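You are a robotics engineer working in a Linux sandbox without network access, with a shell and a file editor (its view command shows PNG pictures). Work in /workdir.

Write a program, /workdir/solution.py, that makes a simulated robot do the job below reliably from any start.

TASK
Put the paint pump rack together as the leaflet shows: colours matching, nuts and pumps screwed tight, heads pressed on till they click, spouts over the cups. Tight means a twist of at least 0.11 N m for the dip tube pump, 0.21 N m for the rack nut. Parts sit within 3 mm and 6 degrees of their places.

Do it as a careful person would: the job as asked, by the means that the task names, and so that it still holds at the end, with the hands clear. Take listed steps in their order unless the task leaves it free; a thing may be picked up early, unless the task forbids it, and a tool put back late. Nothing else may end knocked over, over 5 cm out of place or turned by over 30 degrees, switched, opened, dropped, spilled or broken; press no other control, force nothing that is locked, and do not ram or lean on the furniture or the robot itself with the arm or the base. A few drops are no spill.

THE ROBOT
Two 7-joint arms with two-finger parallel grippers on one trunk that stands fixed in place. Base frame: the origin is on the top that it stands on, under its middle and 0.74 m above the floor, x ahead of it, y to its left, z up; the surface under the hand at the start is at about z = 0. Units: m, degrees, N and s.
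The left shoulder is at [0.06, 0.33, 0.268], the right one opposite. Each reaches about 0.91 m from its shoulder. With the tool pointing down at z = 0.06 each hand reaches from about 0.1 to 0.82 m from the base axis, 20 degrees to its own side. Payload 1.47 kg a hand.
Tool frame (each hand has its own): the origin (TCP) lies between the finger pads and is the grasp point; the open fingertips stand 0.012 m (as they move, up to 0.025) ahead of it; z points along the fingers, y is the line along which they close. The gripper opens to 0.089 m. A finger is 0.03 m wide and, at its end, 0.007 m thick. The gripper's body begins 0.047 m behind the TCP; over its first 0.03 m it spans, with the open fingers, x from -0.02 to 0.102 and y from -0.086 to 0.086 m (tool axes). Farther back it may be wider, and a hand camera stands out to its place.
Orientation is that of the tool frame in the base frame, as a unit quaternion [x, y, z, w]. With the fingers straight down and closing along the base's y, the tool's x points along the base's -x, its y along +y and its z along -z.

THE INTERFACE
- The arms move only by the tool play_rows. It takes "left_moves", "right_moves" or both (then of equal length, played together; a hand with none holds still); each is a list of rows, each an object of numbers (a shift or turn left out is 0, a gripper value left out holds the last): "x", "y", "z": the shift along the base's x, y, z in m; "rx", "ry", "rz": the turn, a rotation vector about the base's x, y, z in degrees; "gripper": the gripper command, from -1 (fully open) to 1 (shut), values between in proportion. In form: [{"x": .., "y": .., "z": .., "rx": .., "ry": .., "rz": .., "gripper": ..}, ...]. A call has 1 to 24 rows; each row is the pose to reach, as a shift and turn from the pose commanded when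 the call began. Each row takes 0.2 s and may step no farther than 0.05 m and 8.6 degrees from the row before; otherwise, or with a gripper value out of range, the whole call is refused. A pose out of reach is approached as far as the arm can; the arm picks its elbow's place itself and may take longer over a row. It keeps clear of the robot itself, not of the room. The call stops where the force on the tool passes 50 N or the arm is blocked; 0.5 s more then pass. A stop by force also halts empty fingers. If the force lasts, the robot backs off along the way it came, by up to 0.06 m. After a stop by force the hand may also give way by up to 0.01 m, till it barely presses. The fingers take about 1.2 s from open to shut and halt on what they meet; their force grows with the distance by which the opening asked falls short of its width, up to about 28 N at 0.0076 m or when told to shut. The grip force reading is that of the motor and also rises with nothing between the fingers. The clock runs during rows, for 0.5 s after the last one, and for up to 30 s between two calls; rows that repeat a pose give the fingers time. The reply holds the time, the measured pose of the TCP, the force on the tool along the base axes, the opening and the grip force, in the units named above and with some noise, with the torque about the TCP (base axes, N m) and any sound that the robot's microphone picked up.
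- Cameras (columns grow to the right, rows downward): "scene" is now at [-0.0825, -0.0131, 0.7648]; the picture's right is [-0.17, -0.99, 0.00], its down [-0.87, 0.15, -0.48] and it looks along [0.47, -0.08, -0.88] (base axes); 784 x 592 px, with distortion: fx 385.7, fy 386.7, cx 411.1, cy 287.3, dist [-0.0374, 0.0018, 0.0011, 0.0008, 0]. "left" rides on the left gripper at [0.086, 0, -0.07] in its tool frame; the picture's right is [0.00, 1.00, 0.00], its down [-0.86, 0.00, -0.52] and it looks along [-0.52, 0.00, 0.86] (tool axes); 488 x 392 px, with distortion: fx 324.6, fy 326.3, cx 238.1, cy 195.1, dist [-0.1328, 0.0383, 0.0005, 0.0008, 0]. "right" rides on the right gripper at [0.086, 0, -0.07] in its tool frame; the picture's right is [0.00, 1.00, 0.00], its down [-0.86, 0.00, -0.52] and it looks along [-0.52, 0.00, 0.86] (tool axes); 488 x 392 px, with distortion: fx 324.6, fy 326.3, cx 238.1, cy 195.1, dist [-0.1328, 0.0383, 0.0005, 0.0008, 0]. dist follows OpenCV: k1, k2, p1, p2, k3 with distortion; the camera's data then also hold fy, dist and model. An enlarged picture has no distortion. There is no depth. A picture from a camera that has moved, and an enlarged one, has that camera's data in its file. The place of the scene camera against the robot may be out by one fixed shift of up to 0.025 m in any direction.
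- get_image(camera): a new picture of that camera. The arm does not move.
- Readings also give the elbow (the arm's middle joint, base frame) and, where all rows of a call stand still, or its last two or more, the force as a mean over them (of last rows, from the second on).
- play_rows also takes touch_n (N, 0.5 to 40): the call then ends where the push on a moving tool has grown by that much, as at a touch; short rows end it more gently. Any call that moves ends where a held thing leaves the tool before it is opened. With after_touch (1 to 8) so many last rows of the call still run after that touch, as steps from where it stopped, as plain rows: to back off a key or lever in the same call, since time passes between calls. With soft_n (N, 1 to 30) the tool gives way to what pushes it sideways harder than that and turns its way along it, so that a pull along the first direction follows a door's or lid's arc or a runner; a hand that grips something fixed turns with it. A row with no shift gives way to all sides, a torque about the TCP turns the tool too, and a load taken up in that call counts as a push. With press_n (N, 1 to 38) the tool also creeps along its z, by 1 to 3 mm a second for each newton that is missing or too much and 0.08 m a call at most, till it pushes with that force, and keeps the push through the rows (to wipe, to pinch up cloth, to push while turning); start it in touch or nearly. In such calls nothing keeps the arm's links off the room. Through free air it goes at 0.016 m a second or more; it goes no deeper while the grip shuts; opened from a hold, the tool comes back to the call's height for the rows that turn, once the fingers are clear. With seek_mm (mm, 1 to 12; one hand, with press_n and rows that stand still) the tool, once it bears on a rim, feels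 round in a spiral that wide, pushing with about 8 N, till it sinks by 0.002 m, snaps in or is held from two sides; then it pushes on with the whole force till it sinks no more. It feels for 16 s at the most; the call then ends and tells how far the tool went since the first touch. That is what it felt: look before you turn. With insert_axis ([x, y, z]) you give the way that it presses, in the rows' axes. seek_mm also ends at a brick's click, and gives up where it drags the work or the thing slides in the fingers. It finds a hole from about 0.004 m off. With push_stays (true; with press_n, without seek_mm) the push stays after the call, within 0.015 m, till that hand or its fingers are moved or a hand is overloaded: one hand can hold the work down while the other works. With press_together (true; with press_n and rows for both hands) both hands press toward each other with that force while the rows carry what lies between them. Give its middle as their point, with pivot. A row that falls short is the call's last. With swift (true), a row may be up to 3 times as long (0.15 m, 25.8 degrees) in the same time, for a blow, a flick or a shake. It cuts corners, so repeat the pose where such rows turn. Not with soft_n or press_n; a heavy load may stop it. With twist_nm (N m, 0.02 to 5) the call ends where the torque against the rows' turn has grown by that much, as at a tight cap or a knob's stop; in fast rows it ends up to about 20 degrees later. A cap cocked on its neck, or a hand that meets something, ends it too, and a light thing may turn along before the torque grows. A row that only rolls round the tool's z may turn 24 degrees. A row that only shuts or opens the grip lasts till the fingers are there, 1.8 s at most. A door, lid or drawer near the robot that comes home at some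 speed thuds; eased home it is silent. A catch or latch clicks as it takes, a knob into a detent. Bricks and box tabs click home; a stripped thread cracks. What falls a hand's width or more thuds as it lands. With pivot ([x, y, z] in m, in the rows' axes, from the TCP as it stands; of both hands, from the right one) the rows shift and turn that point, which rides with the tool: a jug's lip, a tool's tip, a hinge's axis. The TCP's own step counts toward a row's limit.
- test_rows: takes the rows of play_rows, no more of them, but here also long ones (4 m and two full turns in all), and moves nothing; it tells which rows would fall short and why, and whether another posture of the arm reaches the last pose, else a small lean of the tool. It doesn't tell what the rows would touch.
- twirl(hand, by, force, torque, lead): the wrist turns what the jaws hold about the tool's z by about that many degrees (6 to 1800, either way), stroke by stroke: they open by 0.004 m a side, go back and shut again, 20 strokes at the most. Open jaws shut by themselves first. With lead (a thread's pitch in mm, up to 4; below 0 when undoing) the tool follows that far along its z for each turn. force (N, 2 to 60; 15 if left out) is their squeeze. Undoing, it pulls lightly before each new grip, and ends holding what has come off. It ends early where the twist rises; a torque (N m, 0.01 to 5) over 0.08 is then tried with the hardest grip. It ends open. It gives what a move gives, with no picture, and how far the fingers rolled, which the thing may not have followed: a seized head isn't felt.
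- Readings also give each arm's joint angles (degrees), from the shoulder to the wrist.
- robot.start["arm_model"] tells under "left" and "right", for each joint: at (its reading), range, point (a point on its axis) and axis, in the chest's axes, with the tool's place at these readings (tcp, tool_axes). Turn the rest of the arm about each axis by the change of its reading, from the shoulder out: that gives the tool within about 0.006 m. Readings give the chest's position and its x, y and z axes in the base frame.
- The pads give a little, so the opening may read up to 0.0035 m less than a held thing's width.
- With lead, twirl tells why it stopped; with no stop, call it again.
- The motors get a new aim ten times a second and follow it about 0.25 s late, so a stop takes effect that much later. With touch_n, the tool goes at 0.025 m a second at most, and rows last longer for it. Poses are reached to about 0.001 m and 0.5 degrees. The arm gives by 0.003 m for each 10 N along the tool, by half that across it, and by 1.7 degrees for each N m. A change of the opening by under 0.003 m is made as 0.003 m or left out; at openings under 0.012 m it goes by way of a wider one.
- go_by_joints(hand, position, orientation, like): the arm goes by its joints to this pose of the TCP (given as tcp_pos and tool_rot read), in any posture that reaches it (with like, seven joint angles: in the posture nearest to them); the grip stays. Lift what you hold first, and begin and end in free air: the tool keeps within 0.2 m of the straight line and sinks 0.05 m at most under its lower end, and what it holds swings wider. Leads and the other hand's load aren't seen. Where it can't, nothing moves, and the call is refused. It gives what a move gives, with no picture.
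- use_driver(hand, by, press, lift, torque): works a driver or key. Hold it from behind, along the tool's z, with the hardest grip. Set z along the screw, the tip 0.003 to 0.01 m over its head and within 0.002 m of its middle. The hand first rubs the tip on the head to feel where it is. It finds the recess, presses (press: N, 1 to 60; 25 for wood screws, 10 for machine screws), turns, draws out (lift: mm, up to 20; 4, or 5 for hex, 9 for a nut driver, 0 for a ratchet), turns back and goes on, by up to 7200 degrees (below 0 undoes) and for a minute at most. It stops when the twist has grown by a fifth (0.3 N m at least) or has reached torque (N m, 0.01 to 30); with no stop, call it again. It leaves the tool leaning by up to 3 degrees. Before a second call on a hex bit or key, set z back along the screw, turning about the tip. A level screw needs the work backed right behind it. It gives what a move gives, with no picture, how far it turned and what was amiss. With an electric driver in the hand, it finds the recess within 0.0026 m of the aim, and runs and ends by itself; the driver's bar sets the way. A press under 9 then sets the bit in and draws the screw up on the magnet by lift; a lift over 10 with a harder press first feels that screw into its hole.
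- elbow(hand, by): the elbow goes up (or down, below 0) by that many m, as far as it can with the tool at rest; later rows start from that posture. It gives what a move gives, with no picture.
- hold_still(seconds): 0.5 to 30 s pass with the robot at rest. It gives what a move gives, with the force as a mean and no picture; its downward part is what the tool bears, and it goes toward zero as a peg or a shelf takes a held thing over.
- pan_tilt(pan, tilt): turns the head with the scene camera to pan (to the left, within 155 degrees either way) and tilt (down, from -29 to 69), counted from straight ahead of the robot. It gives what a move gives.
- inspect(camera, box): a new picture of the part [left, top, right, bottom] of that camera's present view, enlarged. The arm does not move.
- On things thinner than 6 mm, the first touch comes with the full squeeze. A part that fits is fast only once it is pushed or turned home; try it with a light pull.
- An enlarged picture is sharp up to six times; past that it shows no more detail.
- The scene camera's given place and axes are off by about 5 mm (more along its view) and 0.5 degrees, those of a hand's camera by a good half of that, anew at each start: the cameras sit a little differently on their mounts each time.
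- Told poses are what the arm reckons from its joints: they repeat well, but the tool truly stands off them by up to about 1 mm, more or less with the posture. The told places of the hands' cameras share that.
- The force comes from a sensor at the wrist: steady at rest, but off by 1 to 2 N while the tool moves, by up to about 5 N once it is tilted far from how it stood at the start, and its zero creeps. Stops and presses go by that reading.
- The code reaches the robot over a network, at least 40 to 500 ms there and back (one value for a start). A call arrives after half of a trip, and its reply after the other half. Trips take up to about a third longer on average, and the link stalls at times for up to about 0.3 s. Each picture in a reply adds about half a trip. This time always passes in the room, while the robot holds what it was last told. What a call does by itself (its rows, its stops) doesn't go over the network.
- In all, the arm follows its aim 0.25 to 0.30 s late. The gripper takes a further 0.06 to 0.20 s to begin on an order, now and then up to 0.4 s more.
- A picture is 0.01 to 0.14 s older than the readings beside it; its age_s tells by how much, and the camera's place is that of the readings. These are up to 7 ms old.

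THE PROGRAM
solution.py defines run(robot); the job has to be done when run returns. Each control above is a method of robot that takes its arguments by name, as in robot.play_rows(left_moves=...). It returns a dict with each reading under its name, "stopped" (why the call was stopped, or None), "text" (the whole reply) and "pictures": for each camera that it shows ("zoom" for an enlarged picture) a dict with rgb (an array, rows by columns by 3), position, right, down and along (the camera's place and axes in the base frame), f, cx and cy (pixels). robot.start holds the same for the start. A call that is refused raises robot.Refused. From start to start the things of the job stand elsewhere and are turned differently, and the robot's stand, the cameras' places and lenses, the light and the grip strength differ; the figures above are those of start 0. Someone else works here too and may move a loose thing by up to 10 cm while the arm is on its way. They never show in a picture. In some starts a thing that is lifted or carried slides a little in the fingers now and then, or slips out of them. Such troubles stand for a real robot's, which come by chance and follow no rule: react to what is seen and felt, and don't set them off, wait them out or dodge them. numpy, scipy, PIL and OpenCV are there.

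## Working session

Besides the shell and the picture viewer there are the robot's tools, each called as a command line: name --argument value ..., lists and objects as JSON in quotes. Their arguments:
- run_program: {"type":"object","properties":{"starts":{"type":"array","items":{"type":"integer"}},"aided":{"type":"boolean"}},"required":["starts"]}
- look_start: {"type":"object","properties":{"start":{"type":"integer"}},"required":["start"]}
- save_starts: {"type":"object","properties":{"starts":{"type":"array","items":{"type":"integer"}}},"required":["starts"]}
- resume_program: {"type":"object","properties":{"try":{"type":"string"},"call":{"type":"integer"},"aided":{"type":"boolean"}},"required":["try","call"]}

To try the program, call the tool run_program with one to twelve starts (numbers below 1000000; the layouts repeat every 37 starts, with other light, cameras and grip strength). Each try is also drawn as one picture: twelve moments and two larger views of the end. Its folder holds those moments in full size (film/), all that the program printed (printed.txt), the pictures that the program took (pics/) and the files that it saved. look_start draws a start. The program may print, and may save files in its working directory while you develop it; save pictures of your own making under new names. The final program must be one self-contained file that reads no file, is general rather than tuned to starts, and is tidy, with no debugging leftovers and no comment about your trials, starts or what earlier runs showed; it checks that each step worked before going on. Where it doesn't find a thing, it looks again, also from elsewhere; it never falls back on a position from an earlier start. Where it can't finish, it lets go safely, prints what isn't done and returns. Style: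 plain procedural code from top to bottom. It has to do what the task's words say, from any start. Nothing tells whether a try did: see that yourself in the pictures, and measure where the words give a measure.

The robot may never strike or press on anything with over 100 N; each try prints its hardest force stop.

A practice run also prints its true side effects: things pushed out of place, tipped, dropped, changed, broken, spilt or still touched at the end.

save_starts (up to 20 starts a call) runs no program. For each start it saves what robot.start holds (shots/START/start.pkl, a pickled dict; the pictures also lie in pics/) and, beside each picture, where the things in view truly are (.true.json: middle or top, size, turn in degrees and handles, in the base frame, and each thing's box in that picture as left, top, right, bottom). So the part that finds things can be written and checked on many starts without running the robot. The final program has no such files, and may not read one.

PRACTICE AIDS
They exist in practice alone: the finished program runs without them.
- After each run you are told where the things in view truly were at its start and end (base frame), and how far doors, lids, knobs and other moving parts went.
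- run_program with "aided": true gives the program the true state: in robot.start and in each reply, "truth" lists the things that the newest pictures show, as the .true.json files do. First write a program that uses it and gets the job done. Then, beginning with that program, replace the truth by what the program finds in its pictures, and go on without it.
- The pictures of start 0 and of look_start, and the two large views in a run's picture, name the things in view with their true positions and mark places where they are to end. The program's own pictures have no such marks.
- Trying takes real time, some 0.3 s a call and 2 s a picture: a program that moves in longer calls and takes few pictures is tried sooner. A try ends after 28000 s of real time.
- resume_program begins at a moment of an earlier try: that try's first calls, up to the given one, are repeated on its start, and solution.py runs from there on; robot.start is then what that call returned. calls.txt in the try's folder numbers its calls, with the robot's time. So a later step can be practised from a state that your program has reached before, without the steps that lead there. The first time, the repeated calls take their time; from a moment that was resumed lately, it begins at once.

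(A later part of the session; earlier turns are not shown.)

```bash
cd /workdir && cat src/25_looks* src/30_arm* src/40_motion*
```

```text
# ---------------------------------------------------------------- looks
# An outline is a table of points on edges. An edge shows where just one of its two faces is
# turned to the eye; its tint says how its inner side differs in colour from its outer one.
# An edge with a radius stands for the flank of a round body, and lies on that body's axis.

TINTS = {"any": (0, 0, 0), "light": (0.58, 0.58, 0.58), "dark": (-0.58, -0.58, -0.58),
         "red": (0.8, -0.4, -0.4), "yellow": (0.4, 0.4, -0.8), "blue": (-0.6, -0.2, 0.8),
         "wood": (0.7, 0, -0.7)}
NONE = np.zeros(3)


def edge_rows(points, tangents, face, other, out, tint, radius=0.0, slope=0.0):
    columns = np.broadcast_arrays(points, tangents, face, other, out, TINTS[tint])
    return np.column_stack([*columns, radius * np.ones(len(points)), np.full(len(points), slope)])


def ring(radius, z, tint, role="mark", x=0.0, y=0.0, count=24):
    """A circle round z: a mark on a top face, or the rim or the foot of a round body."""
    out = rotated(turn(Z, (np.arange(count) + 0.5) * 360 / count), X[None])[:, 0]
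    face, other = {"mark": (Z, NONE), "rim": (Z, out), "foot": (-Z, out)}[role]
    return edge_rows((x, y, z) + radius * out, np.cross(Z, out), face, other, out, tint)


def flanks(start, end, radii, tint, count=6):
    start, end = np.array(start, float), np.array(end, float)
    slope = (radii[1] - radii[0]) / length(end - start)
    return np.concatenate([
        edge_rows(np.linspace(start, end, count), unit(end - start), Z + X, -Z - X, NONE, tint,
                  side * np.linspace(*radii, count), slope) for side in (1, -1)])


def box_edges(solid, tint, spacing, marks=()):
    """A block's outline; the edges round the faces named in marks show as printed lines."""
    at, half, rounding = solid
    rows = []
    for a, b in itertools.combinations([*np.eye(3), *-np.eye(3)], 2):
        tangent = np.cross(a, b)
        if not tangent.any():
            continue
        span = np.abs(tangent) @ half
        steps = np.linspace(-0.8, 0.8, max(round(2 * span / spacing), 2))[:, None] * span
        radius = rounding * abs(tangent[2])
        points = carried(at, (a + b) * (half - radius) + steps * tangent)
        marked = [face for face in marks if max(face @ a, face @ b) > 0]
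        if marks and not marked:
            continue
        faces = (marked[0], NONE, a + b - marked[0]) if marked else (a, b, a + b)
        rows.append(edge_rows(points, *rotated(at, np.array([tangent, *faces])), tint, radius))
    return np.concatenate(rows)


def patch(tint, x, y, z, normal=NONE):
    """Points at which a thing shows a colour; without a normal they show from all sides."""
    return tint, np.stack(combinations(x, y, z), -1), normal


@functools.cache
def looks_of(kind, colour):
    """A thing's outline and its patches of colour."""
    if kind == "rack":
        edges = [box_edges(block((-0.089, 0.041), both(0.1692), (0.003, BASE_TOP)), "dark", 0.02)]
        patches = [patch("dark", (-0.07, -0.03, 0.02), (-0.13, -0.042, 0.042, 0.13), BASE_TOP, Z)]
        for tint, y in POCKET_Y.items():
            pocket = box_edges(block(both(0.0311), (y - 0.0311, y + 0.0311),
                                     (BASE_TOP, POCKET_TOP)), tint, 0.01)
            edges += [pocket[pocket[:, 2] > BASE_TOP + 0.002],
                      ring(0.0208, RING_TOP, "light", "rim", RING_X, y, 20)]
            patches += [patch(tint, both(0.029), (y - 0.015, y + 0.015), POCKET_TOP - 0.002),
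                        patch(tint, both(0.015), (y - 0.029, y + 0.029), POCKET_TOP - 0.002)]
        edges += [flanks((0, y, 0.05), (0, y, 0.108), (0.008, 0.008), "any") for y in POST_Y]
    elif kind == "bottle":
        label = (0.022, 0.0775)
        edges = [ring(0.0128, BOTTLE_HEIGHT, "light", "rim"), ring(0.0108, BOTTLE_HEIGHT, "dark"),
                 box_edges(block(both(0.026), both(0.018), label), colour, 0.012, (X, -X)),
                 box_edges(block(both(0.018), both(0.026), label), colour, 0.012, (Y, -Y))]
        body = box_edges(block(both(0.026), both(0.026), (0.0006, 0.094), 0.008), "any", 0.012)
        edges.append(body[body[:, 2] < 0.09])
        patches = [patch(colour, *np.where(side[:2, None], 0.026 * side[:2, None], both(0.014)),
                         (0.028, 0.045, 0.072), side) for side in (X, -X, Y, -Y)]
    elif kind == "plate":
        edges = [box_edges(SOLIDS["plate"][0], "any", 0.012, (Z,))]
        edges += [ring(0.015, 0.008, "any", y=y, count=16) for y in POCKET_Y.values()]
        edges += [ring(0.0045, 0.008, "any", y=y, count=10) for y in POST_Y]
        patches = []
    elif kind == "nut":
        edges = [ring(0.006, 0.02, "yellow"), ring(0.0148, 0.019, "dark", "rim", count=20),
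                 ring(0.0148, 0.0065, "dark", "foot", count=12),
                 flanks(0.008 * Z, 0.017 * Z, (0.0152, 0.0152), "dark", 3)]
        patches = [patch("dark", both(0.0075), both(0.0075), 0.02, Z)]
    elif kind == "pump":
        edges = [flanks(0.002 * Z, 0.014 * Z, (0.019, 0.019), colour),
                 ring(0.0183, 0, colour, "foot", count=16),
                 ring(0.0168, COLLAR_TOP - 0.001, colour, "rim", count=16),
                 flanks(-0.019 * Z, -0.004 * Z, (0.008, 0.008), "light", 4),
                 flanks(-0.029 * Z, -0.022 * Z, (0.0038, 0.007), "light", 2),
                 flanks(-0.088 * Z, -0.033 * Z, (0.0027, 0.0027), "light", 10),
                 flanks(0.03 * Z, 0.045 * Z, (0.0045, 0.0045), "light", 4),
                 ring(0.0035, STEM_TOP - 0.0003, "light", "rim", count=6),
                 ring(0.002, -TUBE_LENGTH, "light", "foot", count=4)]
        patches = [patch(colour, both(0.01), both(0.01), (0.007, 0.014))]
    elif kind == "cup":
        edges = [ring(0.0197, 0.04, "light", "rim"), ring(0.0188, 0.04, "dark"),
                 flanks(0.006 * Z, 0.035 * Z, (0.0157, 0.0192), "any", 4),
                 ring(0.015, 0, "any", "foot", count=12)]
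        patches = []
    elif kind == "head":
        edges = [ring(0.0147, 0.0252, colour, "rim"), ring(0.0129, 0, colour, "foot", count=16),
                 flanks(0.002 * Z, 0.013 * Z, (0.0129, 0.0129), colour, 3),
                 flanks((0.02, 0, 0.0193), (0.049, 0, 0.0193), (0.0039, 0.0039), colour, 8)]
        patches = [patch(colour, both(0.007), both(0.007), 0.025),
                   patch(colour, (0.025, 0.035, 0.045, 0.052), 0, 0.0193)]
    elif kind == "stand":
        edges = [box_edges(SOLIDS["stand"][0], "wood", 0.02),
                 box_edges(SOLIDS["stand"][1], "any", 0.015, (Z,))]
        edges += [ring(0.009, STAND_TOP, "any", y=y, count=10) for y in STAND_HOLES]
        patches = [patch("wood", both(0.017), np.linspace(-0.1, 0.1, 6), STAND_TOP, Z)]
    else:
        sheet = placed(turn(Y, LEAFLET_LEAN), [block((0, 0.001), both(0.21), (0.002, 0.299))])
        edges, patches = [box_edges(sheet[0], "light", 0.015, (-X,))], []
    return np.concatenate(edges), patches


def outline(rows, eye):
    """The outline's points as seen from the eye, their outward normals, and which of them show."""
    points, tangent, face, other, out = (rows[:, i:i + 3] for i in range(0, 15, 3))
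    radius, slope = rows[:, 18:19], rows[:, 19:]
    sight = eye[..., None, :] - points
    along = dot(sight, tangent)[..., None]
    square = sight - along * tangent
    far = np.maximum(length(square), 1e-6)[..., None]
    side = np.cross(tangent, square / far)
    side *= np.sign(dot(side, out)[..., None] + 1e-6 * radius)
    lean = np.clip((np.abs(radius) + slope * along) / far, -1, 1)
    normals = lean * square / far + np.sqrt(1 - lean ** 2) * side
    sight = unit(sight)
    shows = np.where(other.any(1), (dot(sight, face) > 0) != (dot(sight, other) > 0),
                     dot(sight, face) > 0.2) & (np.abs(lean[..., 0]) < 0.8)
    return points + np.abs(radius) * normals, unit(normals - slope * tangent), shows
# ---------------------------------------------------------------- kinematics and clearance

def forward(hand, joints):
    """Tool poses, and points on and directions of the joint axes, for rows of joint angles."""
    model = ROBOT["arms"][hand]
    frame = np.tile(ROBOT["chest"], joints.shape[:-1] + (1, 1))
    points, axes = [], []
    for i in range(7):
        point, axis = np.array(model["point"][i]), unit(np.array(model["axis"][i]))
        points.append(frame[..., :3, :3] @ point + place_of(frame))
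        axes.append(frame[..., :3, :3] @ axis)
        step = turn(axis, joints[..., i] - model["at"][i])
        step[..., :3, 3] = point - step[..., :3, :3] @ point
        frame = frame @ step
    tool = shift(*model["tcp"])
    tool[:3, :3] = Rotation.from_matrix(np.transpose(model["tool_axes"])).as_matrix()
    return frame @ tool, np.stack(points, -2), np.stack(axes, -2)


def joint_room(hand, joints):
    low, high = np.transpose(ROBOT["arms"][hand]["range"])
    return np.minimum(joints - low, high - joints)


def inverse(hand, poses, joints, rounds, relax=0.0):
    """Joint angles near the given ones that reach the poses, and whether they do reach them.
    With relax, the spare freedom is used to bring the elbow upright."""
    low, high = np.transpose(ROBOT["arms"][hand]["range"])
    for i in range(rounds + 1):
        tool, points, axes = forward(hand, joints)
        spin = Rotation.from_matrix(poses[:, :3, :3] @ np.swapaxes(tool[:, :3, :3], 1, 2))
        error = np.c_[place_of(poses) - place_of(tool), 0.3 * spin.as_rotvec()]
        if i == rounds:
            return joints, length(error) < 0.001
        lever = np.cross(axes, place_of(tool)[:, None] - points)
        slopes = np.concatenate([lever, 0.3 * axes], 2)
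        jacobian = np.swapaxes(slopes, 1, 2)
        wish = -np.radians(joints) * (0, 0, 1, 0, 0.2, 0, 0) * relax * (i < rounds - 6)
        rest = error[..., None] - jacobian @ wish[..., None]
        step = slopes @ np.linalg.solve(jacobian @ slopes + 2e-4 * np.eye(6), rest)
        step = np.degrees(step[..., 0] + wish)
        step /= np.maximum(1, np.abs(step).max(1, keepdims=True) / 30)
        joints = np.clip(joints + step, low + 4, high - 4)


def foot_of(hand):
    return carried(ROBOT["chest"], np.array(ROBOT["arms"][hand]["point"][:1]))[0] * (1, 1, 0)


def arm_balls(hand, joints):
    """The arm's links as two sets of balls: shoulder and upper arm, and all beyond."""
    tool, points, axes = forward(hand, joints)
    shoulder, elbow, wrist, flange = (points[..., i, :] for i in (1, 3, 4, 6))
    side2, side4, side6 = (MIRROR[hand] * axes[..., i, :] for i in (1, 3, 5))
    up = unit(points[..., 2, :] - shoulder)
    ahead = axes[..., 4, :] * np.sign(dot(axes[..., 4, :], wrist - elbow))[..., None]
    bend = flange - 0.097 * tool[..., :3, 2]
    upper = [ball_row(shoulder - 0.01 * side2, shoulder + 0.08 * side2, 0.05, 3),
             ball_row(shoulder + 0.08 * side2 + 0.05 * up,
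                      shoulder + 0.075 * side2 + 0.1 * up, 0.05, 2),
             ball_row(shoulder + 0.1 * up, shoulder + 0.24 * up, 0.046, 4)]
    lower = [ball_row(elbow + 0.025 * side4, elbow - 0.055 * side4, 0.046, 3),
             ball_row(wrist - 0.26 * ahead - 0.055 * side4, wrist - 0.26 * ahead, 0.044, 2),
             ball_row(wrist - 0.21 * ahead, wrist - 0.13 * ahead, 0.044, 3),
             ball_row(wrist - 0.1 * ahead - 0.04 * side6, wrist - 0.05 * side6, 0.04, 4),
             ball_row(wrist, bend, 0.043, 3), ball_row(bend, flange, 0.041, 4)]
    return np.concatenate(upper, -2), np.concatenate(lower, -2)


def solids_gap(balls, solids, enough=0.05):
    """The least gap between each set of balls and the solids, counted up to enough."""
    flat = balls.reshape(-1, 4).astype(np.float32)
    gaps = np.full(len(flat), enough, np.float32)
    reach = enough + flat[:, 3].max()
    low, high = flat[:, :3].min(0) - reach, flat[:, :3].max(0) + reach
    for at, half, rounding in solids:
        extent = np.abs(at[:3, :3]) @ half
        if (place_of(at) - extent > high).any() or (place_of(at) + extent < low).any():
            continue
        frame = np.linalg.inv(at).astype(np.float32)
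        x, y, z = np.abs(frame[:3, :3] @ flat[:, :3].T + frame[:3, 3:]) - np.float32(half)[:, None]
        near = np.flatnonzero(np.maximum(np.maximum(x, y), z) < reach)
        x, y, z = x[near] + rounding, y[near] + rounding, z[near]
        out = np.hypot(np.maximum(x, 0), np.maximum(y, 0)) + np.minimum(np.maximum(x, y), 0)
        out -= rounding
        gap = np.hypot(np.maximum(out, 0), np.maximum(z, 0)) + np.minimum(np.maximum(out, z), 0)
        gaps[near] = np.minimum(gaps[near], gap - flat[near, 3])
    return gaps.reshape(balls.shape[:-1]).min(-1)


def balls_gap(a, b):
    squares = (dot(a[..., :3], a[..., :3])[..., :, None] + dot(b[..., :3], b[..., :3])[..., None, :]
               - 2 * a[..., :3] @ np.swapaxes(b[..., :3], -1, -2))
    gaps = np.sqrt(np.maximum(squares, 0)) - a[..., :, None, 3] - b[..., None, :, 3]
    return gaps.min((-1, -2))


def thing_solids(without=()):
    held = [name for name, _ in HELD.values()]
    return [solid for name, thing in THINGS.items() if name not in (*without, *held)
            for solid in placed(thing["pose"], SOLIDS[thing["kind"]])]


def feet_solids():
    return [solid for x, y, _ in map(foot_of, HANDS) for solid in (
        rod(0.064, (0, 0.012), x, y), rod(0.049, (0, 0.32), x, y),
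        block((x - 0.11, x), (y - 0.03, y + 0.03), (0, 0.06)))]


def robot_solids():
    """The parts of the robot that never move."""
    return MAST + feet_solids()


def room_solids():
    """The board behind the work and the wall on its left, as near as they may be.
    Till the table has been looked over, all room in which things may stand counts as filled."""
    x, y = place_of(THINGS["rack"]["pose"])[:2] if "rack" in THINGS else (0.36, -0.3)
    wall = max(y + 0.69, foot_of("left")[1] + 0.16, ROBOT["leftmost"])
    solids = [block((x + 0.36, 2), both(2.0), (0, 2)), block(both(2.0), (wall, 2), (0, 2))]
    if not ROBOT["surveyed"]:
        solids.append(block(both(2.0), both(2.0), (-1, 0.16)))
    if not ROBOT["surveyed"] or "leaflet" not in THINGS:
        solids += placed(shift(x + 0.07) @ turn(Y, LEAFLET_LEAN),
                         [block((0, 0.2), both(2.0), (0, 0.31))])
    return solids


def arm_solids(hand, joints):
    """An arm and its gripper, as something to keep away from."""
    gripper = np.array([(0, 0, -0.03, 0.09), (0, 0, -0.12, 0.07), (0.08, 0, -0.08, 0.04)])
    balls = np.concatenate([*arm_balls(hand, joints), balls_at(forward(hand, joints)[0], gripper)])
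    return [rod(r + 0.005, (z - r, z + r), x, y) for x, y, z, r in balls]


def obstacles(hand, without=()):
    """What a hand has to keep away from while the other one is parked."""
    return thing_solids(without) + robot_solids() + room_solids() + arm_solids(OTHER[hand], PARKED)


def tool_balls(hand):
    """The gripper as it is now and what it holds, in the tool frame."""
    balls = hand_balls(opening_of(hand))
    if hand in HELD:
        name, hold = HELD[hand]
        balls = np.r_[balls, balls_at(hold, thing_balls(THINGS[name]["kind"]))]
    return balls


def robot_balls(hand, joints):
    return np.concatenate([*arm_balls(hand, joints),
                           balls_at(forward(hand, joints)[0], tool_balls(hand))], -2)


def arm_gap(hand, joints, solids):
    """The gap from the arm's links to the solids, and from its upper part to its own hand."""
    upper, lower = arm_balls(hand, joints)
    gripper = balls_at(forward(hand, joints)[0], hand_balls(0.05)[::3])
    return np.minimum.reduce([
        solids_gap(lower, solids + TABLE), solids_gap(upper, room_solids()[:2] + MAST),
        balls_gap(upper, np.concatenate([lower[..., -7:, :], gripper], -2))])


def postures(hand, paths, solids):
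    """For each path of tool poses: the best joint angles along it, and their cost.
    The cost is infinite where the arm cannot follow the path."""
    count, stages = paths.shape[:2]
    azimuth = MIRROR[hand] * heading(place_of(paths[:, 0]) - foot_of(hand))
    starts = np.array([(0, 0, 0, 115, roll, bend, spin) for spin in (-120, 0, 120)
                       for roll, bend in ((0, 60), (80, 60), (-80, 60), (0, -30))], float)
    if (paths[:, 0, 2, 2] < -0.9).all():
        starts = starts[::4]
    joints = np.tile(starts, (count, 1))
    joints[:, 0] = np.repeat(azimuth, len(starts))
    paths = np.repeat(paths, len(starts), 0)
    joints, reached = inverse(hand, paths[:, 0], joints, 28, relax=0.4)
    rows, steps = np.flatnonzero(reached), [joints[reached]]
    costs, found = np.full(len(paths), np.inf), np.zeros((len(paths), stages, 7))
    if len(rows):
        fine = np.ones(len(rows), bool)
        for i in range(1, stages):
            joints, reached = inverse(hand, paths[rows, i], steps[-1], 5)
            fine &= reached & (np.abs(joints - steps[-1]).max(1) < 45)
            steps.append(joints)
        joints = np.stack(steps, 1)
        gap = arm_gap(hand, joints, solids).min(1)
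        room = joint_room(hand, joints).min(1)
        room[:, 3] = np.minimum(room[:, 3] + 8, joints[..., 3].min(1) - 20)
        cost = (np.abs(joints[:, 0]) @ (0, 0.003, 0.01, 0, 0.004, 0, 0.001)
                + np.maximum(1 - room / 25, 0).max(1) * 2 + np.maximum(1 - gap / 0.035, 0) * 3)
        costs[rows] = np.where(fine & (gap > 0.006), cost, np.inf)
        found[rows] = joints
    best = costs.reshape(count, -1).argmin(1) + np.arange(count) * len(starts)
    return found[best], costs[best]


# ---------------------------------------------------------------- moving

def command(name, **arguments):
    reply = getattr(ROBOT["link"], name)(**arguments)
    if "left_tcp_pos" in reply:
        ROBOT["reading"] = reply
    return reply


def tool_of(hand):
    pose = shift(*ROBOT["reading"][hand + "_tcp_pos"])
    pose[:3, :3] = Rotation.from_quat(ROBOT["reading"][hand + "_tool_rot"]).as_matrix()
    return pose


def joints_of(hand):
    return np.array(ROBOT["reading"][hand + "_joint angles"])


def opening_of(hand):
    return ROBOT["reading"][hand + "_width"]


def play(hand, rows, **options):
    return command("play_rows", **{hand + "_moves": rows}, **options)


def set_opening(hand, opening):
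    play(hand, [{"gripper": float(np.clip(1 - 2 * opening / FULL_OPEN, -1, 1))}])


def slide(hand, target, step=0.03, **options):
    """Moves the tool along a straight line, and tells whether something stopped it."""
    by, spin = difference(target, tool_of(hand))
    count = int(np.clip(np.ceil(max(length(by) / step, length(spin) / 6)), 1, 24))
    rows = [dict(zip(("x", "y", "z", "rx", "ry", "rz"), (np.r_[by, spin] * i / count).tolist()))
            for i in range(1, count + 1)]
    return bool(play(hand, rows, **options)["stopped"])


def settle(hand, target, step=0.03):
    """Moves the tool through free air till it stands exactly at the target."""
    for _ in range(3):
        by, spin = difference(target, tool_of(hand))
        if length(by) < 0.0003 and length(spin) < 0.2:
            return
        slide(hand, target, step)
    if distance(target, tool_of(hand)) > 0.002:
        raise Trouble(f"the {hand} hand falls short of its aim")


def rise(hand, height, step=0.03):
    slide(hand, moved(tool_of(hand), height * Z), step)


def way_cost(hand, start, end, solids):
    """What it costs to go straight from one posture to another; tight ways cost much."""
    joints = np.linspace(start, end, int(np.abs(end - start).max() / 3) + 4)
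    tools = forward(hand, joints)[0]
    gaps = np.minimum(arm_gap(hand, joints, solids),
                      solids_gap(balls_at(tools, tool_balls(hand)), solids + TABLE))
    if gaps.min() < min(0.012, gaps[0] - 0.002, gaps[-1] - 0.002):
        return np.inf
    if hand in HELD and THINGS[HELD[hand][0]]["kind"] != "pump":
        if angle_between((tools @ HELD[hand][1])[:, :3, 2], Z).max() > 30:
            return np.inf
    travelled = distance(tools[1:], tools[:-1]).sum()
    tightness = np.mean(np.maximum(1 - gaps / 0.05, 0) ** 2)
    return 0.25 + np.abs(end - start).max() / 200 + travelled * (0.5 + 60 * tightness)


def find_way(hand, goal):
    """The postures by way of which the arm gets to the goal posture."""
    solids = (thing_solids() + robot_solids() + room_solids()
              + arm_solids(OTHER[hand], joints_of(OTHER[hand])))
    ends = np.array([joints_of(hand), goal])
    twice = np.r_[ends, ends]
    higher = moved(forward(hand, twice)[0], np.outer([0.1, 0.1, 0.2, 0.2], Z))
    higher, reached = inverse(hand, higher, twice, 12)
    aloft = [(azimuth, -25, 0, bend, 0, 60, spin) for bend in (60, 105)
             for azimuth, spin in (ends[0, ::6], ends[1, ::6], (20, ends[:, 6].mean()))]
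    stops = np.concatenate([ends, higher[reached], aloft])
    costs, ways, done = np.r_[0, np.full(len(stops) - 1, np.inf)], {0: []}, []
    while 1 not in done:
        i = min(set(range(len(stops))) - set(done), key=costs.__getitem__)
        if np.isinf(costs[i]):
            raise Trouble(f"the {hand} arm finds no free way")
        done.append(i)
        for j in set(range(len(stops))) - set(done):
            if costs[i] + 0.25 * (1 + (j != 1)) < min(costs[j] + 0.25 * (j != 1), costs[1]):
                cost = costs[i] + way_cost(hand, stops[i], stops[j], solids)
                if cost < costs[j]:
                    costs[j], ways[j] = cost, ways[i] + [stops[j]]
    return ways[1]


def hop(hand, goal, splits=3):
    """Goes by the joints, in parts where the tool would stray far from a straight line."""
    joints = np.linspace(joints_of(hand), goal, 9)
    tools = forward(hand, joints)[0]
    places = place_of(tools)
    stray = length(places - np.linspace(places[0], places[-1], 9)).max()
    if not splits or (stray < 0.15 and places[:, 2].min() > places[::8, 2].min() - 0.03):
        try:
            reply = command("go_by_joints", hand=hand, position=places[-1].tolist(),
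                            orientation=Rotation.from_matrix(tools[-1, :3, :3]).as_quat().tolist(),
                            like=goal.tolist())
        except ROBOT["link"].Refused as refusal:
            if not splits:
                raise Trouble(f"the {hand} arm cannot go there: {refusal}") from None
        else:
            if reply["stopped"]:
                raise Trouble(f"the {hand} arm was stopped: {reply['stopped']}")
            return
    hop(hand, joints[4], splits - 1)
    hop(hand, goal, splits - 1)


def travel(hand, goal):
    for joints in find_way(hand, goal):
        hop(hand, joints)


def park(hand):
    """Stands the arm upright over its foot, out of the way of the other one."""
    if np.abs(joints_of(hand) - PARKED)[[1, 3, 5]].max() > 15:
        travel(hand, PARKED)


def bring(hand, joints):
    park(OTHER[hand])
    travel(hand, joints)
```

```bash
cd /workdir && cat src/50_camera* src/60_see* src/70_find*
```

```text
# ---------------------------------------------------------------- cameras
# A view holds a picture with its camera's data; camera poses have x right, y down and z along.

def project(view, points):
    """The pixels at which the points show."""
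    local = (points - place_of(view["pose"])) @ view["pose"][:3, :3]
    x, y = np.moveaxis(local[..., :2] / np.maximum(local[..., 2:], 1e-3), -1, 0)
    k1, k2, p1, p2, k3 = view["dist"]
    r2 = np.minimum(x * x + y * y, 2.5)
    scale = 1 + r2 * (k1 + r2 * (k2 + r2 * k3))
    return np.stack([view["cx"] + view["f"] * (x * scale + 2 * p1 * x * y + p2 * (r2 + 2 * x * x)),
                     view["cy"] + view["fy"] * (y * scale + 2 * p2 * x * y + p1 * (r2 + 2 * y * y))],
                    -1)


def camera_pose(picture):
    pose = shift(*picture["position"])
    axes = np.transpose([picture[key] for key in ("right", "down", "along")])
    pose[:3, :3] = Rotation.from_matrix(axes).as_matrix()
    return pose


def as_view(camera, picture):
    tools = {hand: tool_of(hand) for hand in HANDS}
    robot = [part for hand in HANDS for part in (
        balls_at(tools[hand], hand_balls(opening_of(hand))), *arm_balls(hand, joints_of(hand)))]
    robot += [balls_in(solid, 0.03) for solid in MAST[:-1] + feet_solids()]
    told = camera_pose(picture)
    image = picture["rgb"] / ROBOT["white"][camera]
    return {"camera": camera, "image": np.float32(image / np.percentile(image.mean(2), 60)),
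            "told": told, "pose": told @ ROBOT["mounts"][camera], "tools": tools,
            "held": dict(HELD), "robot": np.concatenate(robot),
            "f": picture["f"], "fy": picture.get("fy", picture["f"]), "cx": picture["cx"],
            "cy": picture["cy"], "dist": picture.get("dist", np.zeros(5))}


def pose_in(view, name):
    """Where a thing was when the picture was taken."""
    for hand, (held, hold) in view["held"].items():
        if held == name:
            return view["tools"][hand] @ hold
    return THINGS[name]["pose"]


def picture(camera):
    return as_view(camera, command("get_image", camera=camera)["pictures"][camera])


def enlargement(camera, box):
    return as_view(camera, command("inspect", camera=camera, box=box)["pictures"]["zoom"])


def present_lens(camera):
    """The camera's data as it stands now, without a picture."""
    lens = dict(ROBOT["lenses"][camera])
    if camera in HANDS:
        lens["pose"] = tool_of(camera) @ lens["pose"]
    lens["pose"] = lens["pose"] @ ROBOT["mounts"][camera]
    return lens


def close_up(camera, point, width):
    """An enlarged picture of about that width round the point."""
    lens = present_lens(camera)
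    size = np.array(lens["image"].shape[1::-1])
    share = width * lens["f"] / length(point - place_of(lens["pose"])) / size[0]
    if share > 0.8:
        return picture(camera)
    half = size * max(share, 1 / 6) / 2
    middle = np.clip(project(lens, point), half, size - half)
    return enlargement(camera, np.r_[middle - half, middle + half].astype(int).tolist())


def aim_camera(point, direction, reach, hands=HANDS, without=()):
    """Brings a hand's camera to look at the point from about that direction, and tells whose."""
    tilt, azimuth, roll, scale = combinations((0, 12, 25), range(0, 360, 60), range(0, 360, 30),
                                              (1, 1.3))
    keep = (tilt > 0) | (azimuth == 0)
    tilt, azimuth, roll, scale = tilt[keep], azimuth[keep], roll[keep], scale[keep]
    cameras = (shift(*point) @ turn(Z, heading(direction)) @ turn(Y, angle_between(direction, Z))
               @ turn(Z, azimuth) @ turn(Y, tilt) @ turn(Z, roll - azimuth)
               @ shift(z=reach * scale) @ turn(Y, 180))
    sight = ball_row(point + 0.02 * unit(place_of(cameras) - point), place_of(cameras), 0.006, 24)
    hidden = solids_gap(sight, thing_solids(without) + robot_solids()) < 0
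    best = (np.inf,)
    for hand in hands:
        solids = obstacles(hand)
        tools = cameras @ np.linalg.inv(ROBOT["lenses"][hand]["pose"])
        costs = tilt / 12 + (scale - 1) * 3 + 6 * hidden + np.maximum(tools[:, 2, 2] + 0.6, 0) * 3
        costs[solids_gap(balls_at(tools, tool_balls(hand)), solids + TABLE) < 0.02] = np.inf
        for chosen in np.array_split(np.argsort(costs), 13):
            if costs[chosen[0]] > best[0] - 1:
                break
            joints, strain = postures(hand, tools[chosen, None], solids)
            total = costs[chosen] + strain + np.abs(joints[:, 0] - joints_of(hand)).max(1) / 150
            best = min(best, (total.min(), hand, joints[total.argmin(), 0]), key=lambda b: b[0])
    if np.isinf(best[0]):
        raise Trouble("no camera can be brought to look there")
    bring(*best[1:])
    return best[1]


def wake(robot):
    """Takes in what the robot tells about itself at the start."""
    start = robot.start
    chest = shift(*start["chest position"])
    chest[:3, :3] = Rotation.from_matrix(np.transpose(start["chest axes"])).as_matrix()
    ROBOT.update(link=robot, reading=start, arms=start["arm_model"], chest=chest, lenses={},
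                 mounts={camera: np.eye(4) for camera in (*HANDS, "scene")}, white={},
                 surveyed=False, leftmost=start["left_tcp_pos"][1] + 0.15)
    for camera in ROBOT["mounts"]:
        rgb = start["pictures"][camera]["rgb"].reshape(-1, 3) + 1.0
        rgb = rgb[rgb.sum(1) > np.median(rgb.sum(1))]
        ROBOT["white"][camera] = np.median(rgb / rgb.sum(1, keepdims=True), 0)
        lens = ROBOT["lenses"][camera] = as_view(camera, start["pictures"][camera])
        if camera in HANDS:
            lens["pose"] = np.linalg.inv(tool_of(camera)) @ lens["pose"]
# ---------------------------------------------------------------- seeing

# What gives a thing away from above: a circle's height, radius and colour, and where it lies.
SIGNS = {"rack": (POCKET_TOP, 0.03, "yellow", [0]), "bottle": (BOTTLE_HEIGHT, 0.012, None, [0]),
         "plate": (0.008, 0.015, None, [*POCKET_Y.values()]), "nut": (0.019, 0.0148, "dark", [0]),
         "cup": (0.04, 0.0193, None, [0]), "head": (0.025, 0.0147, "own", [0]),
         "pump": (0.021, 0.016, "own", [0]), "stand": (STAND_TOP, 0.009, "wood", STAND_HOLES)}
SYMMETRY = {"bottle": 90, "plate": 180, "stand": 180, "nut": 0, "cup": 0}


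def looks(thing):
    """A thing's outline and colours; the outline of the rack includes the parts on it."""
    rows, patches = looks_of(thing["kind"], thing["colour"])
    parts = [part for part in THINGS.values() if "seat" in part and thing["kind"] == "rack"]
    for part in parts:
        more = looks_of(part["kind"], part["colour"])[0].copy()
        more[:, :15] = rotated(part["seat"], more[:, :15].reshape(-1, 3)).reshape(-1, 15)
        more[:, :3] += place_of(part["seat"])
        others = [solid for other in parts if other is not part
                  for solid in placed(other["seat"], SOLIDS[other["kind"]])]
        bare = solids_gap(np.c_[more[:, :3], np.zeros(len(more))][:, None], others) > -0.002
        rows = np.r_[rows, more[bare]]
    return rows, [] if len(parts) > 3 else patches


def sample(image, pixels):
    flat = pixels.reshape(-1, 2).astype(np.float32)
    table = np.resize(flat, (len(flat) // 1000 + 1, 1000, 2))
    values = cv2.remap(image, table, None, cv2.INTER_LINEAR, borderMode=cv2.BORDER_REPLICATE)
    return values.reshape(-1, *image.shape[2:])[:len(flat)].reshape(
        pixels.shape[:-1] + image.shape[2:])


def ramp(values, low, high):
    return np.clip((values - low) / (high - low), 0, 1)


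def colour_share(rgb, tint):
    """How well colours, given as parts of the table's brightness, agree with a tint."""
    r, g, b = np.moveaxis(rgb + 0.05, -1, 0)
    if tint == "red":
        return ramp(r / np.maximum(g, b), 1.35, 1.8)
    if tint == "blue":
        return ramp(b / np.maximum(r, g), 1.15, 1.5)
    if tint == "yellow":
        return ramp(g / b, 1.5, 2.0) * ramp(r / g, 1.45, 1.3)
    if tint == "wood":
        return ramp(r / b, 1.15, 1.3) * ramp(r / g, 1.5, 1.35)
    return ramp((r + g + b) / 3, 0.85, 0.6)


def edge_field(image, blur):
    """Where edges run: their normals with the angle doubled, so that both signs count alike."""
    image = np.log(cv2.GaussianBlur(image, (0, 0), 0.7) + 0.25)
    dx, dy = (cv2.Sobel(image, -1, i, 1 - i, scale=1 / 8) for i in (1, 0))
    xx, yy, xy = (cv2.transform(a * b, np.ones((1, 3))) for a, b in ((dx, dx), (dy, dy), (dx, dy)))
    field = np.dstack([xx - yy, 2 * xy]) / (xx + yy + 0.001)[..., None]
    return cv2.GaussianBlur(field, (0, 0), blur) * np.float32(np.hypot(1, blur / 1.8))


def cover(view, without=(), extra=None):
    """Notes, for each pixel, the distance beyond which the robot or a known thing hides all."""
    balls = [view["robot"]] + [balls_at(pose_in(view, name), thing_balls(thing["kind"]))
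                               for name, thing in THINGS.items() if name not in without]
    balls = np.concatenate(balls + ([] if extra is None else [extra]))
    local = (balls[:, :3] - place_of(view["pose"])) @ view["pose"][:3, :3]
    depths = length(local)
    ahead = np.flatnonzero((local[:, 2] > 0.45 * depths) & (depths > balls[:, 3] + 0.03))
    balls, depths, along = balls[ahead], depths[ahead], local[ahead, 2]
    pixels = np.round(project(view, balls[:, :3]) / 2).astype(int)
    sizes = (np.maximum(balls[:, 3], 0.0045) * view["f"] / along / 2).astype(int)
    hides = np.full(np.array(view["image"].shape[:2]) // 2 + 1, np.inf, np.float32)
    depths = depths + balls[:, 3] + 0.006
    for i in np.argsort(-depths):
        cv2.circle(hides, pixels[i].tolist(), int(sizes[i]), float(depths[i]), -1)
    view["hides"] = hides


def in_sight(view, points, pixels):
    limit = np.array(view["image"].shape[1::-1]) - 3
    inside = ((pixels > 2) & (pixels < limit)).all(-1)
    column, row = np.moveaxis((np.clip(pixels, 0, limit) / 2 + 0.5).astype(int), -1, 0)
    ray = points - place_of(view["pose"])
    far = length(ray)
    return inside & (far < view["hides"][row, column]) & (ray @ view["pose"][:3, 2] > 0.5 * far)


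def agreement(thing, poses, views, slack):
    """How well the pictures bear out each pose of the thing, from 0 to 1, and how many
    pictures' worth of it they show. Edges may be off by the slack."""
    rows, patches = looks(thing)
    stride = 3 if slack > 0.001 else 1
    whole = min(len(rows), 200) / stride
    rows = rows[::stride]
    edges, colours = np.zeros((2, 2, len(poses)))
    for view in views:
        eye = place_of(view["pose"])
        ray = place_of(poses) - eye
        corner = np.degrees(np.arctan(np.hypot(*view["image"].shape[:2]) / 2 / view["f"]))
        margin = np.degrees(length(rows[:, :3]).max() / length(ray))
        near = np.flatnonzero(angle_between(ray, view["pose"][:3, 2]) < corner + margin)
        if not len(near):
            continue
        local = np.einsum("nij,ni->nj", poses[near, :3, :3], -ray[near])
        points, normals, shows = outline(rows, local)
        points, normals = carried(poses[near], points), rotated(poses[near], normals)
        pixels = project(view, points)
        shows &= in_sight(view, points, pixels)
        if not shows.any():
            continue
        u, v = unit(project(view, points[shows] + 0.001 * np.cross(
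            normals[shows], unit(points[shows] - eye))) - pixels[shows]).T
        blur = np.hypot(0.5, slack * view["f"] / np.median(length(ray[near])))
        field = sample(edge_field(view["image"], blur), pixels[shows])
        values = np.zeros(shows.shape)
        values[shows] = np.clip(field[:, 0] * (v * v - u * u) - field[:, 1] * 2 * u * v, -1, 1)
        edges[:, near] += values.sum(1), shows.sum(1)
        for tint, points, normal in patches:
            shows = dot(unit(local[:, None] - points), normal) > 0.2 * normal.any() - 1e-6
            points = carried(poses[near], points)
            pixels = project(view, points)
            shows &= in_sight(view, points - 0.012 * unit(points - eye), pixels)
            values = colour_share(sample(view["image"], pixels), tint)
            colours[:, near] += (values * shows).sum(1), shows.sum(1)
    scores = edges[0] / (edges[1] + 0.1 * whole)
    if patches:
        scores *= 0.2 + 0.8 * ramp(colours[0] / (colours[1] + 0.5), 0, 0.8)
    return scores, edges[1] / (0.6 * whole)


def spots_of(thing, views, area, height, count):
    """The likeliest places of a thing's sign within the area, from the pictures laid flat."""
    _, radius, tint, _ = SIGNS[thing["kind"]]
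    tint = thing["colour"] if tint == "own" else tint
    cell = 0.0015
    xs, ys = (np.arange(low, high, 4 * cell) for low, high in area)
    points = np.stack(combinations(xs, ys, height), -1).reshape(len(xs), len(ys), 3)
    size = (4 * len(ys), 4 * len(xs))
    sums = np.zeros((*size[::-1], 4), np.float32)
    for view in views:
        pixels = project(view, points)
        shows = cv2.resize(np.float32(in_sight(view, points, pixels)), size)
        if shows.any():
            dense = cell * view["f"] / (place_of(view["pose"])[2] - height)
            image = cv2.GaussianBlur(view["image"], (0, 0), 0.3 * max(dense, 1))
            flat = cv2.remap(image, cv2.resize(np.float32(pixels), size), None, cv2.INTER_LINEAR)
            share = colour_share(flat, tint) if tint else 0 * shows
            sums += np.dstack([edge_field(flat, 0.7), share, shows > 0]) * shows[..., None]
    means = sums[..., :3] / (sums[..., 3:] + 0.3)
    down, across = np.mgrid[-28:29, -28:29] * cell
    out, doubled = np.hypot(down, across), 2 * np.arctan2(down, across)
    band = np.exp(-((out - radius) / cell) ** 2)
    disc, surround = out < max(radius, 0.014), np.abs(out - 0.034) < 0.006
    kernels = (band * np.cos(doubled) / band.sum(), band * np.sin(doubled) / band.sum(),
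               disc / disc.sum() - (tint == "dark") * surround / surround.sum())
    scores = sum(cv2.filter2D(means[..., i], -1, kernels[i]) for i in range(3))
    peaks = np.argwhere((scores == cv2.dilate(scores, np.ones((11, 11)))) & (scores > 0.08))
    peaks = peaks[np.argsort(-scores[tuple(peaks.T)])[:count]]
    return np.c_[(peaks - 1.5) * cell + (xs[0], ys[0]), np.zeros(len(peaks))]


def stances(kind, height):
    """The poses that a thing may have about the place of its sign."""
    if kind != "pump":
        step = {"rack": 3, "plate": 1.5, "stand": 3}.get(kind, 6)
        yaw, y = combinations(np.arange(0, SYMMETRY.get(kind, 360) + 0.1, step), SIGNS[kind][3])
        return turn(Z, yaw) @ shift(y=y)
    lying = height < 0.03
    steepest = np.degrees(np.arccos(min(height / (TUBE_LENGTH + 0.01), 1)))
    tilts = (82, 90) if lying else steepest + np.array([0, 8, 16, 26])
    x, y, yaw, tilt = combinations(*[(-0.004, 0, 0.004)] * 2, range(0, 360, 6 if lying else 12),
                                   tilts)
    return shift(x, y, height) @ turn(Z, yaw) @ turn(Y, tilt) @ shift(z=-0.01)


def find_edges(view, points, normals, tints, reach):
    """How far along its normal each point's edge lies, how strong it is, and a pixel's size."""
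    pixel = np.median(length(points - place_of(view["pose"]))) / view["f"]
    count = int(2 * reach / pixel) + 5
    steps = np.arange(-count, count + 1) * pixel / 2
    profiles = sample(view["image"],
                      project(view, points[:, None] + steps[:, None] * normals[:, None]))
    change = (profiles[:, :-3] - profiles[:, 3:]) / (profiles.mean(1, keepdims=True) + 0.25)
    strength = np.where(tints.any(1)[:, None], dot(change, tints[:, None]),
                        length(change))
    steps = (steps[:-3] + steps[3:]) / 2
    nearness = np.exp(-0.5 * (steps / max(reach, pixel)) ** 2)
    best = (strength * nearness)[:, 1:-1].argmax(1) + 1
    before, peak, after = (strength[np.arange(len(points)), best + i] for i in (-1, 0, 1))
    between = np.clip((before - after) / np.minimum(2 * (before + after) - 4 * peak, -1e-6), -1, 1)
    return steps[best] + between * pixel / 2, peak, pixel


def fit(thing, pose, views, doubt, reach=0.004, frame=None, calibrate=False):
    """Lays the thing's outline on the pictures' edges. The doubt gives the pose's spread, as
    three shifts and three turns in the frame, by default the thing's place with base axes.
    Returns the pose and the spread that is left in its place. May also correct the cameras."""
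    rows, _ = looks(thing)
    frame = shift(*place_of(pose)) if frame is None else frame
    cameras = list(ROBOT["mounts"]) if calibrate else []
    spreads = np.concatenate(
        [doubt[:3], np.radians(doubt[3:])]
        + [[0.02 if camera == "scene" else 0.004] * 3 + [0.006] * 3 for camera in cameras]
        + [[0.002 if view["camera"] == "scene" else 0.0006] * 3 for view in views]) + 1e-7
    total = np.zeros(len(spreads))
    first = 6 + 6 * len(cameras)
    for reach in np.geomspace(reach, 0.0006, 7):
        matrix, pull = np.diag(spreads ** -2.0), -total / spreads ** 2
        for i, view in enumerate(views):
            own = slice(first + 3 * i, first + 3 * i + 3)
            lens = dict(view, pose=moved(view["pose"], total[own]))
            eye = place_of(lens["pose"])
            points, normals, shows = outline(rows, (eye - place_of(pose)) @ pose[:3, :3])
            points, normals = carried(pose, points), rotated(pose, normals)
            shows &= in_sight(lens, points, project(lens, points))
            if shows.sum() < 6:
                continue
            points, normals = points[shows], normals[shows]
            offsets, strength, pixel = find_edges(lens, points, normals, rows[shows, 15:18], reach)
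            slopes = np.zeros((len(points), len(spreads)))
            slopes[:, :3] = normals @ frame[:3, :3]
            slopes[:, 3:6] = np.cross(points - place_of(frame), normals) @ frame[:3, :3]
            slopes[:, own] = -normals
            if calibrate:
                j = 6 + 6 * cameras.index(view["camera"])
                slopes[:, j:j + 3] = -normals @ lens["pose"][:3, :3]
                slopes[:, j + 3:j + 6] = -np.cross(points - eye, normals) @ lens["pose"][:3, :3]
            noise = np.hypot(0.4 * pixel, 0.0003)
            weights = ramp(strength, 0.03, 0.12) / noise ** 2
            weights /= (1 + (offsets / max(reach / 2, 1.5 * noise)) ** 2) ** 2
            matrix += slopes.T @ (slopes * weights[:, None])
            pull += slopes.T @ (weights * offsets)
        step = np.linalg.solve(matrix, pull)
        total += step
        pose = frame @ twisted(np.eye(4), step[:3], step[3:6]) @ np.linalg.inv(frame) @ pose
        for camera, (by, spin) in zip(cameras, step[6:first].reshape(-1, 2, 3)):
            remount(camera, ROBOT["mounts"][camera] @ twisted(np.eye(4), by, spin), views)
    return pose, np.sqrt(np.linalg.eigvalsh(np.linalg.inv(matrix)[:3, :3])[-1])


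def remount(camera, correction, views):
    ROBOT["mounts"][camera] = correction
    for view in views:
        if view["camera"] == camera:
            view["pose"] = view["told"] @ correction


def fit_resting(thing, pose, views, reach=0.004):
    """Fits a thing that is at rest; only a pump may lie aslant."""
    if thing["kind"] == "pump":
        collar = shift(*place_of(pose @ shift(z=0.01)))
        height = 0.004 if place_of(collar)[2] < 0.03 else 0.01
        return fit(thing, pose, views, (0.01, 0.01, height, 8, 8, 8), reach, collar)[0]
    return fit(thing, pose, views, (0.01, 0.01, 0, 0, 0, 8), reach)[0]


def candidates(thing, views, area, height=None):
    """Poses at which the thing may rest within the area, with their scores, the best first."""
    kind = thing["kind"]
    if kind == "leaflet":
        x, y, yaw = combinations(np.arange(0.06, 0.3, 0.01), np.arange(-0.2, 0.2, 0.01),
                                 range(-12, 13, 3))
        groups = [moved(shift(x, y) @ turn(Z, yaw), place_of(THINGS["rack"]["pose"]))]
        slack = 0.005
    else:
        height = height or SIGNS[kind][0]
        count = 6 if kind in ("pump", "head", "rack") else 16
        groups = [moved(stances(kind, height), spot)
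                  for spot in spots_of(thing, views, area, height, count)]
        slack = 0.002
    if not groups:
        return []
    scores = agreement(thing, np.concatenate(groups), views, slack)[0].reshape(len(groups), -1)
    poses = np.array([fit_resting(thing, groups[i][scores[i].argmax()], views, 2.5 * slack)
                      for i in np.argsort(-scores.max(1))[:5]])
    scores, _ = agreement(thing, poses, views, 0.0006)
    return [(scores[i], poses[i]) for i in np.argsort(-scores)]
# ---------------------------------------------------------------- finding things

SURE = 0.3  # the least agreement at which a thing counts as seen
WANTED = {"leaflet": ("leaflet", None), "stand": ("stand", None),
          **{f"{colour} bottle": ("bottle", colour) for colour in COLOURS},
          "plate": ("plate", None),
          **{f"{colour} head": ("head", colour) for colour in COLOURS},
          **{f"{colour} pump": ("pump", colour) for colour in COLOURS},
          **{f"nut {i}": ("nut", None) for i in (1, 2)},
          **{f"cup {i}": ("cup", None) for i in (1, 2, 3)}}


def around(point, reach):
    return [(middle - reach, middle + reach) for middle in point[:2]]


def table_area():
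    y = place_of(THINGS["rack"]["pose"])[1]
    return (-0.03, 0.75), (y - 0.7, y + 0.7)


def neighbours(name, kind, pose):
    """The solids round a thing; an upright pump may stick in the stand."""
    return thing_solids((name, "stand") if kind == "pump" and pose[2, 2] > 0.9 else (name,))


def search(name, thing, views, area):
    """Notes where the pictures show the thing within the area, and tells whether they do."""
    kind = thing["kind"]
    for view in views:
        cover(view, (name,))
    for height in (None, 0.12, 0.105, 0.09, 0.07, 0.045) if kind == "pump" else (None,):
        for score, pose in candidates(thing, views, area, height):
            gap = solids_gap(balls_at(pose, thing_balls(kind)), neighbours(name, kind, pose))
            if score > SURE and (gap > -0.006 or kind == "leaflet"):
                THINGS[name] = dict(thing, pose=pose, score=score)
                return True
    return False


def align_cameras(views):
    """Corrects the cameras' places till all of them agree on the rack."""
    rack = THINGS["rack"]
    for reach in (0.008, 0.003):
        for view in views:
            cover(view)
        rack["pose"], _ = fit(rack, rack["pose"], views, (0.01, 0.01, 0, 0, 0, 3), reach,
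                              calibrate=True)


def calibrate(views):
    """Finds the rack with the hands' cameras, and by it where the head's camera truly is."""
    rough = THINGS["rack"]["pose"]
    close = [view for view in views if view["camera"] in HANDS]
    if not search("rack", THINGS["rack"], close, around(place_of(rough), 0.07)):
        raise Trouble("the hands' cameras do not see the rack")
    error = place_of(THINGS["rack"]["pose"]) - place_of(rough)
    remount("scene", shift(*error @ ROBOT["lenses"]["scene"]["told"][:3, :3]), views)
    align_cameras(views)


def search_table(views):
    """Looks for all that is still missing, and tells what has not been found."""
    for name, (kind, colour) in WANTED.items():
        if name not in THINGS:
            search(name, {"kind": kind, "colour": colour}, views, table_area())
    return [name for name in WANTED if name not in THINGS]
```

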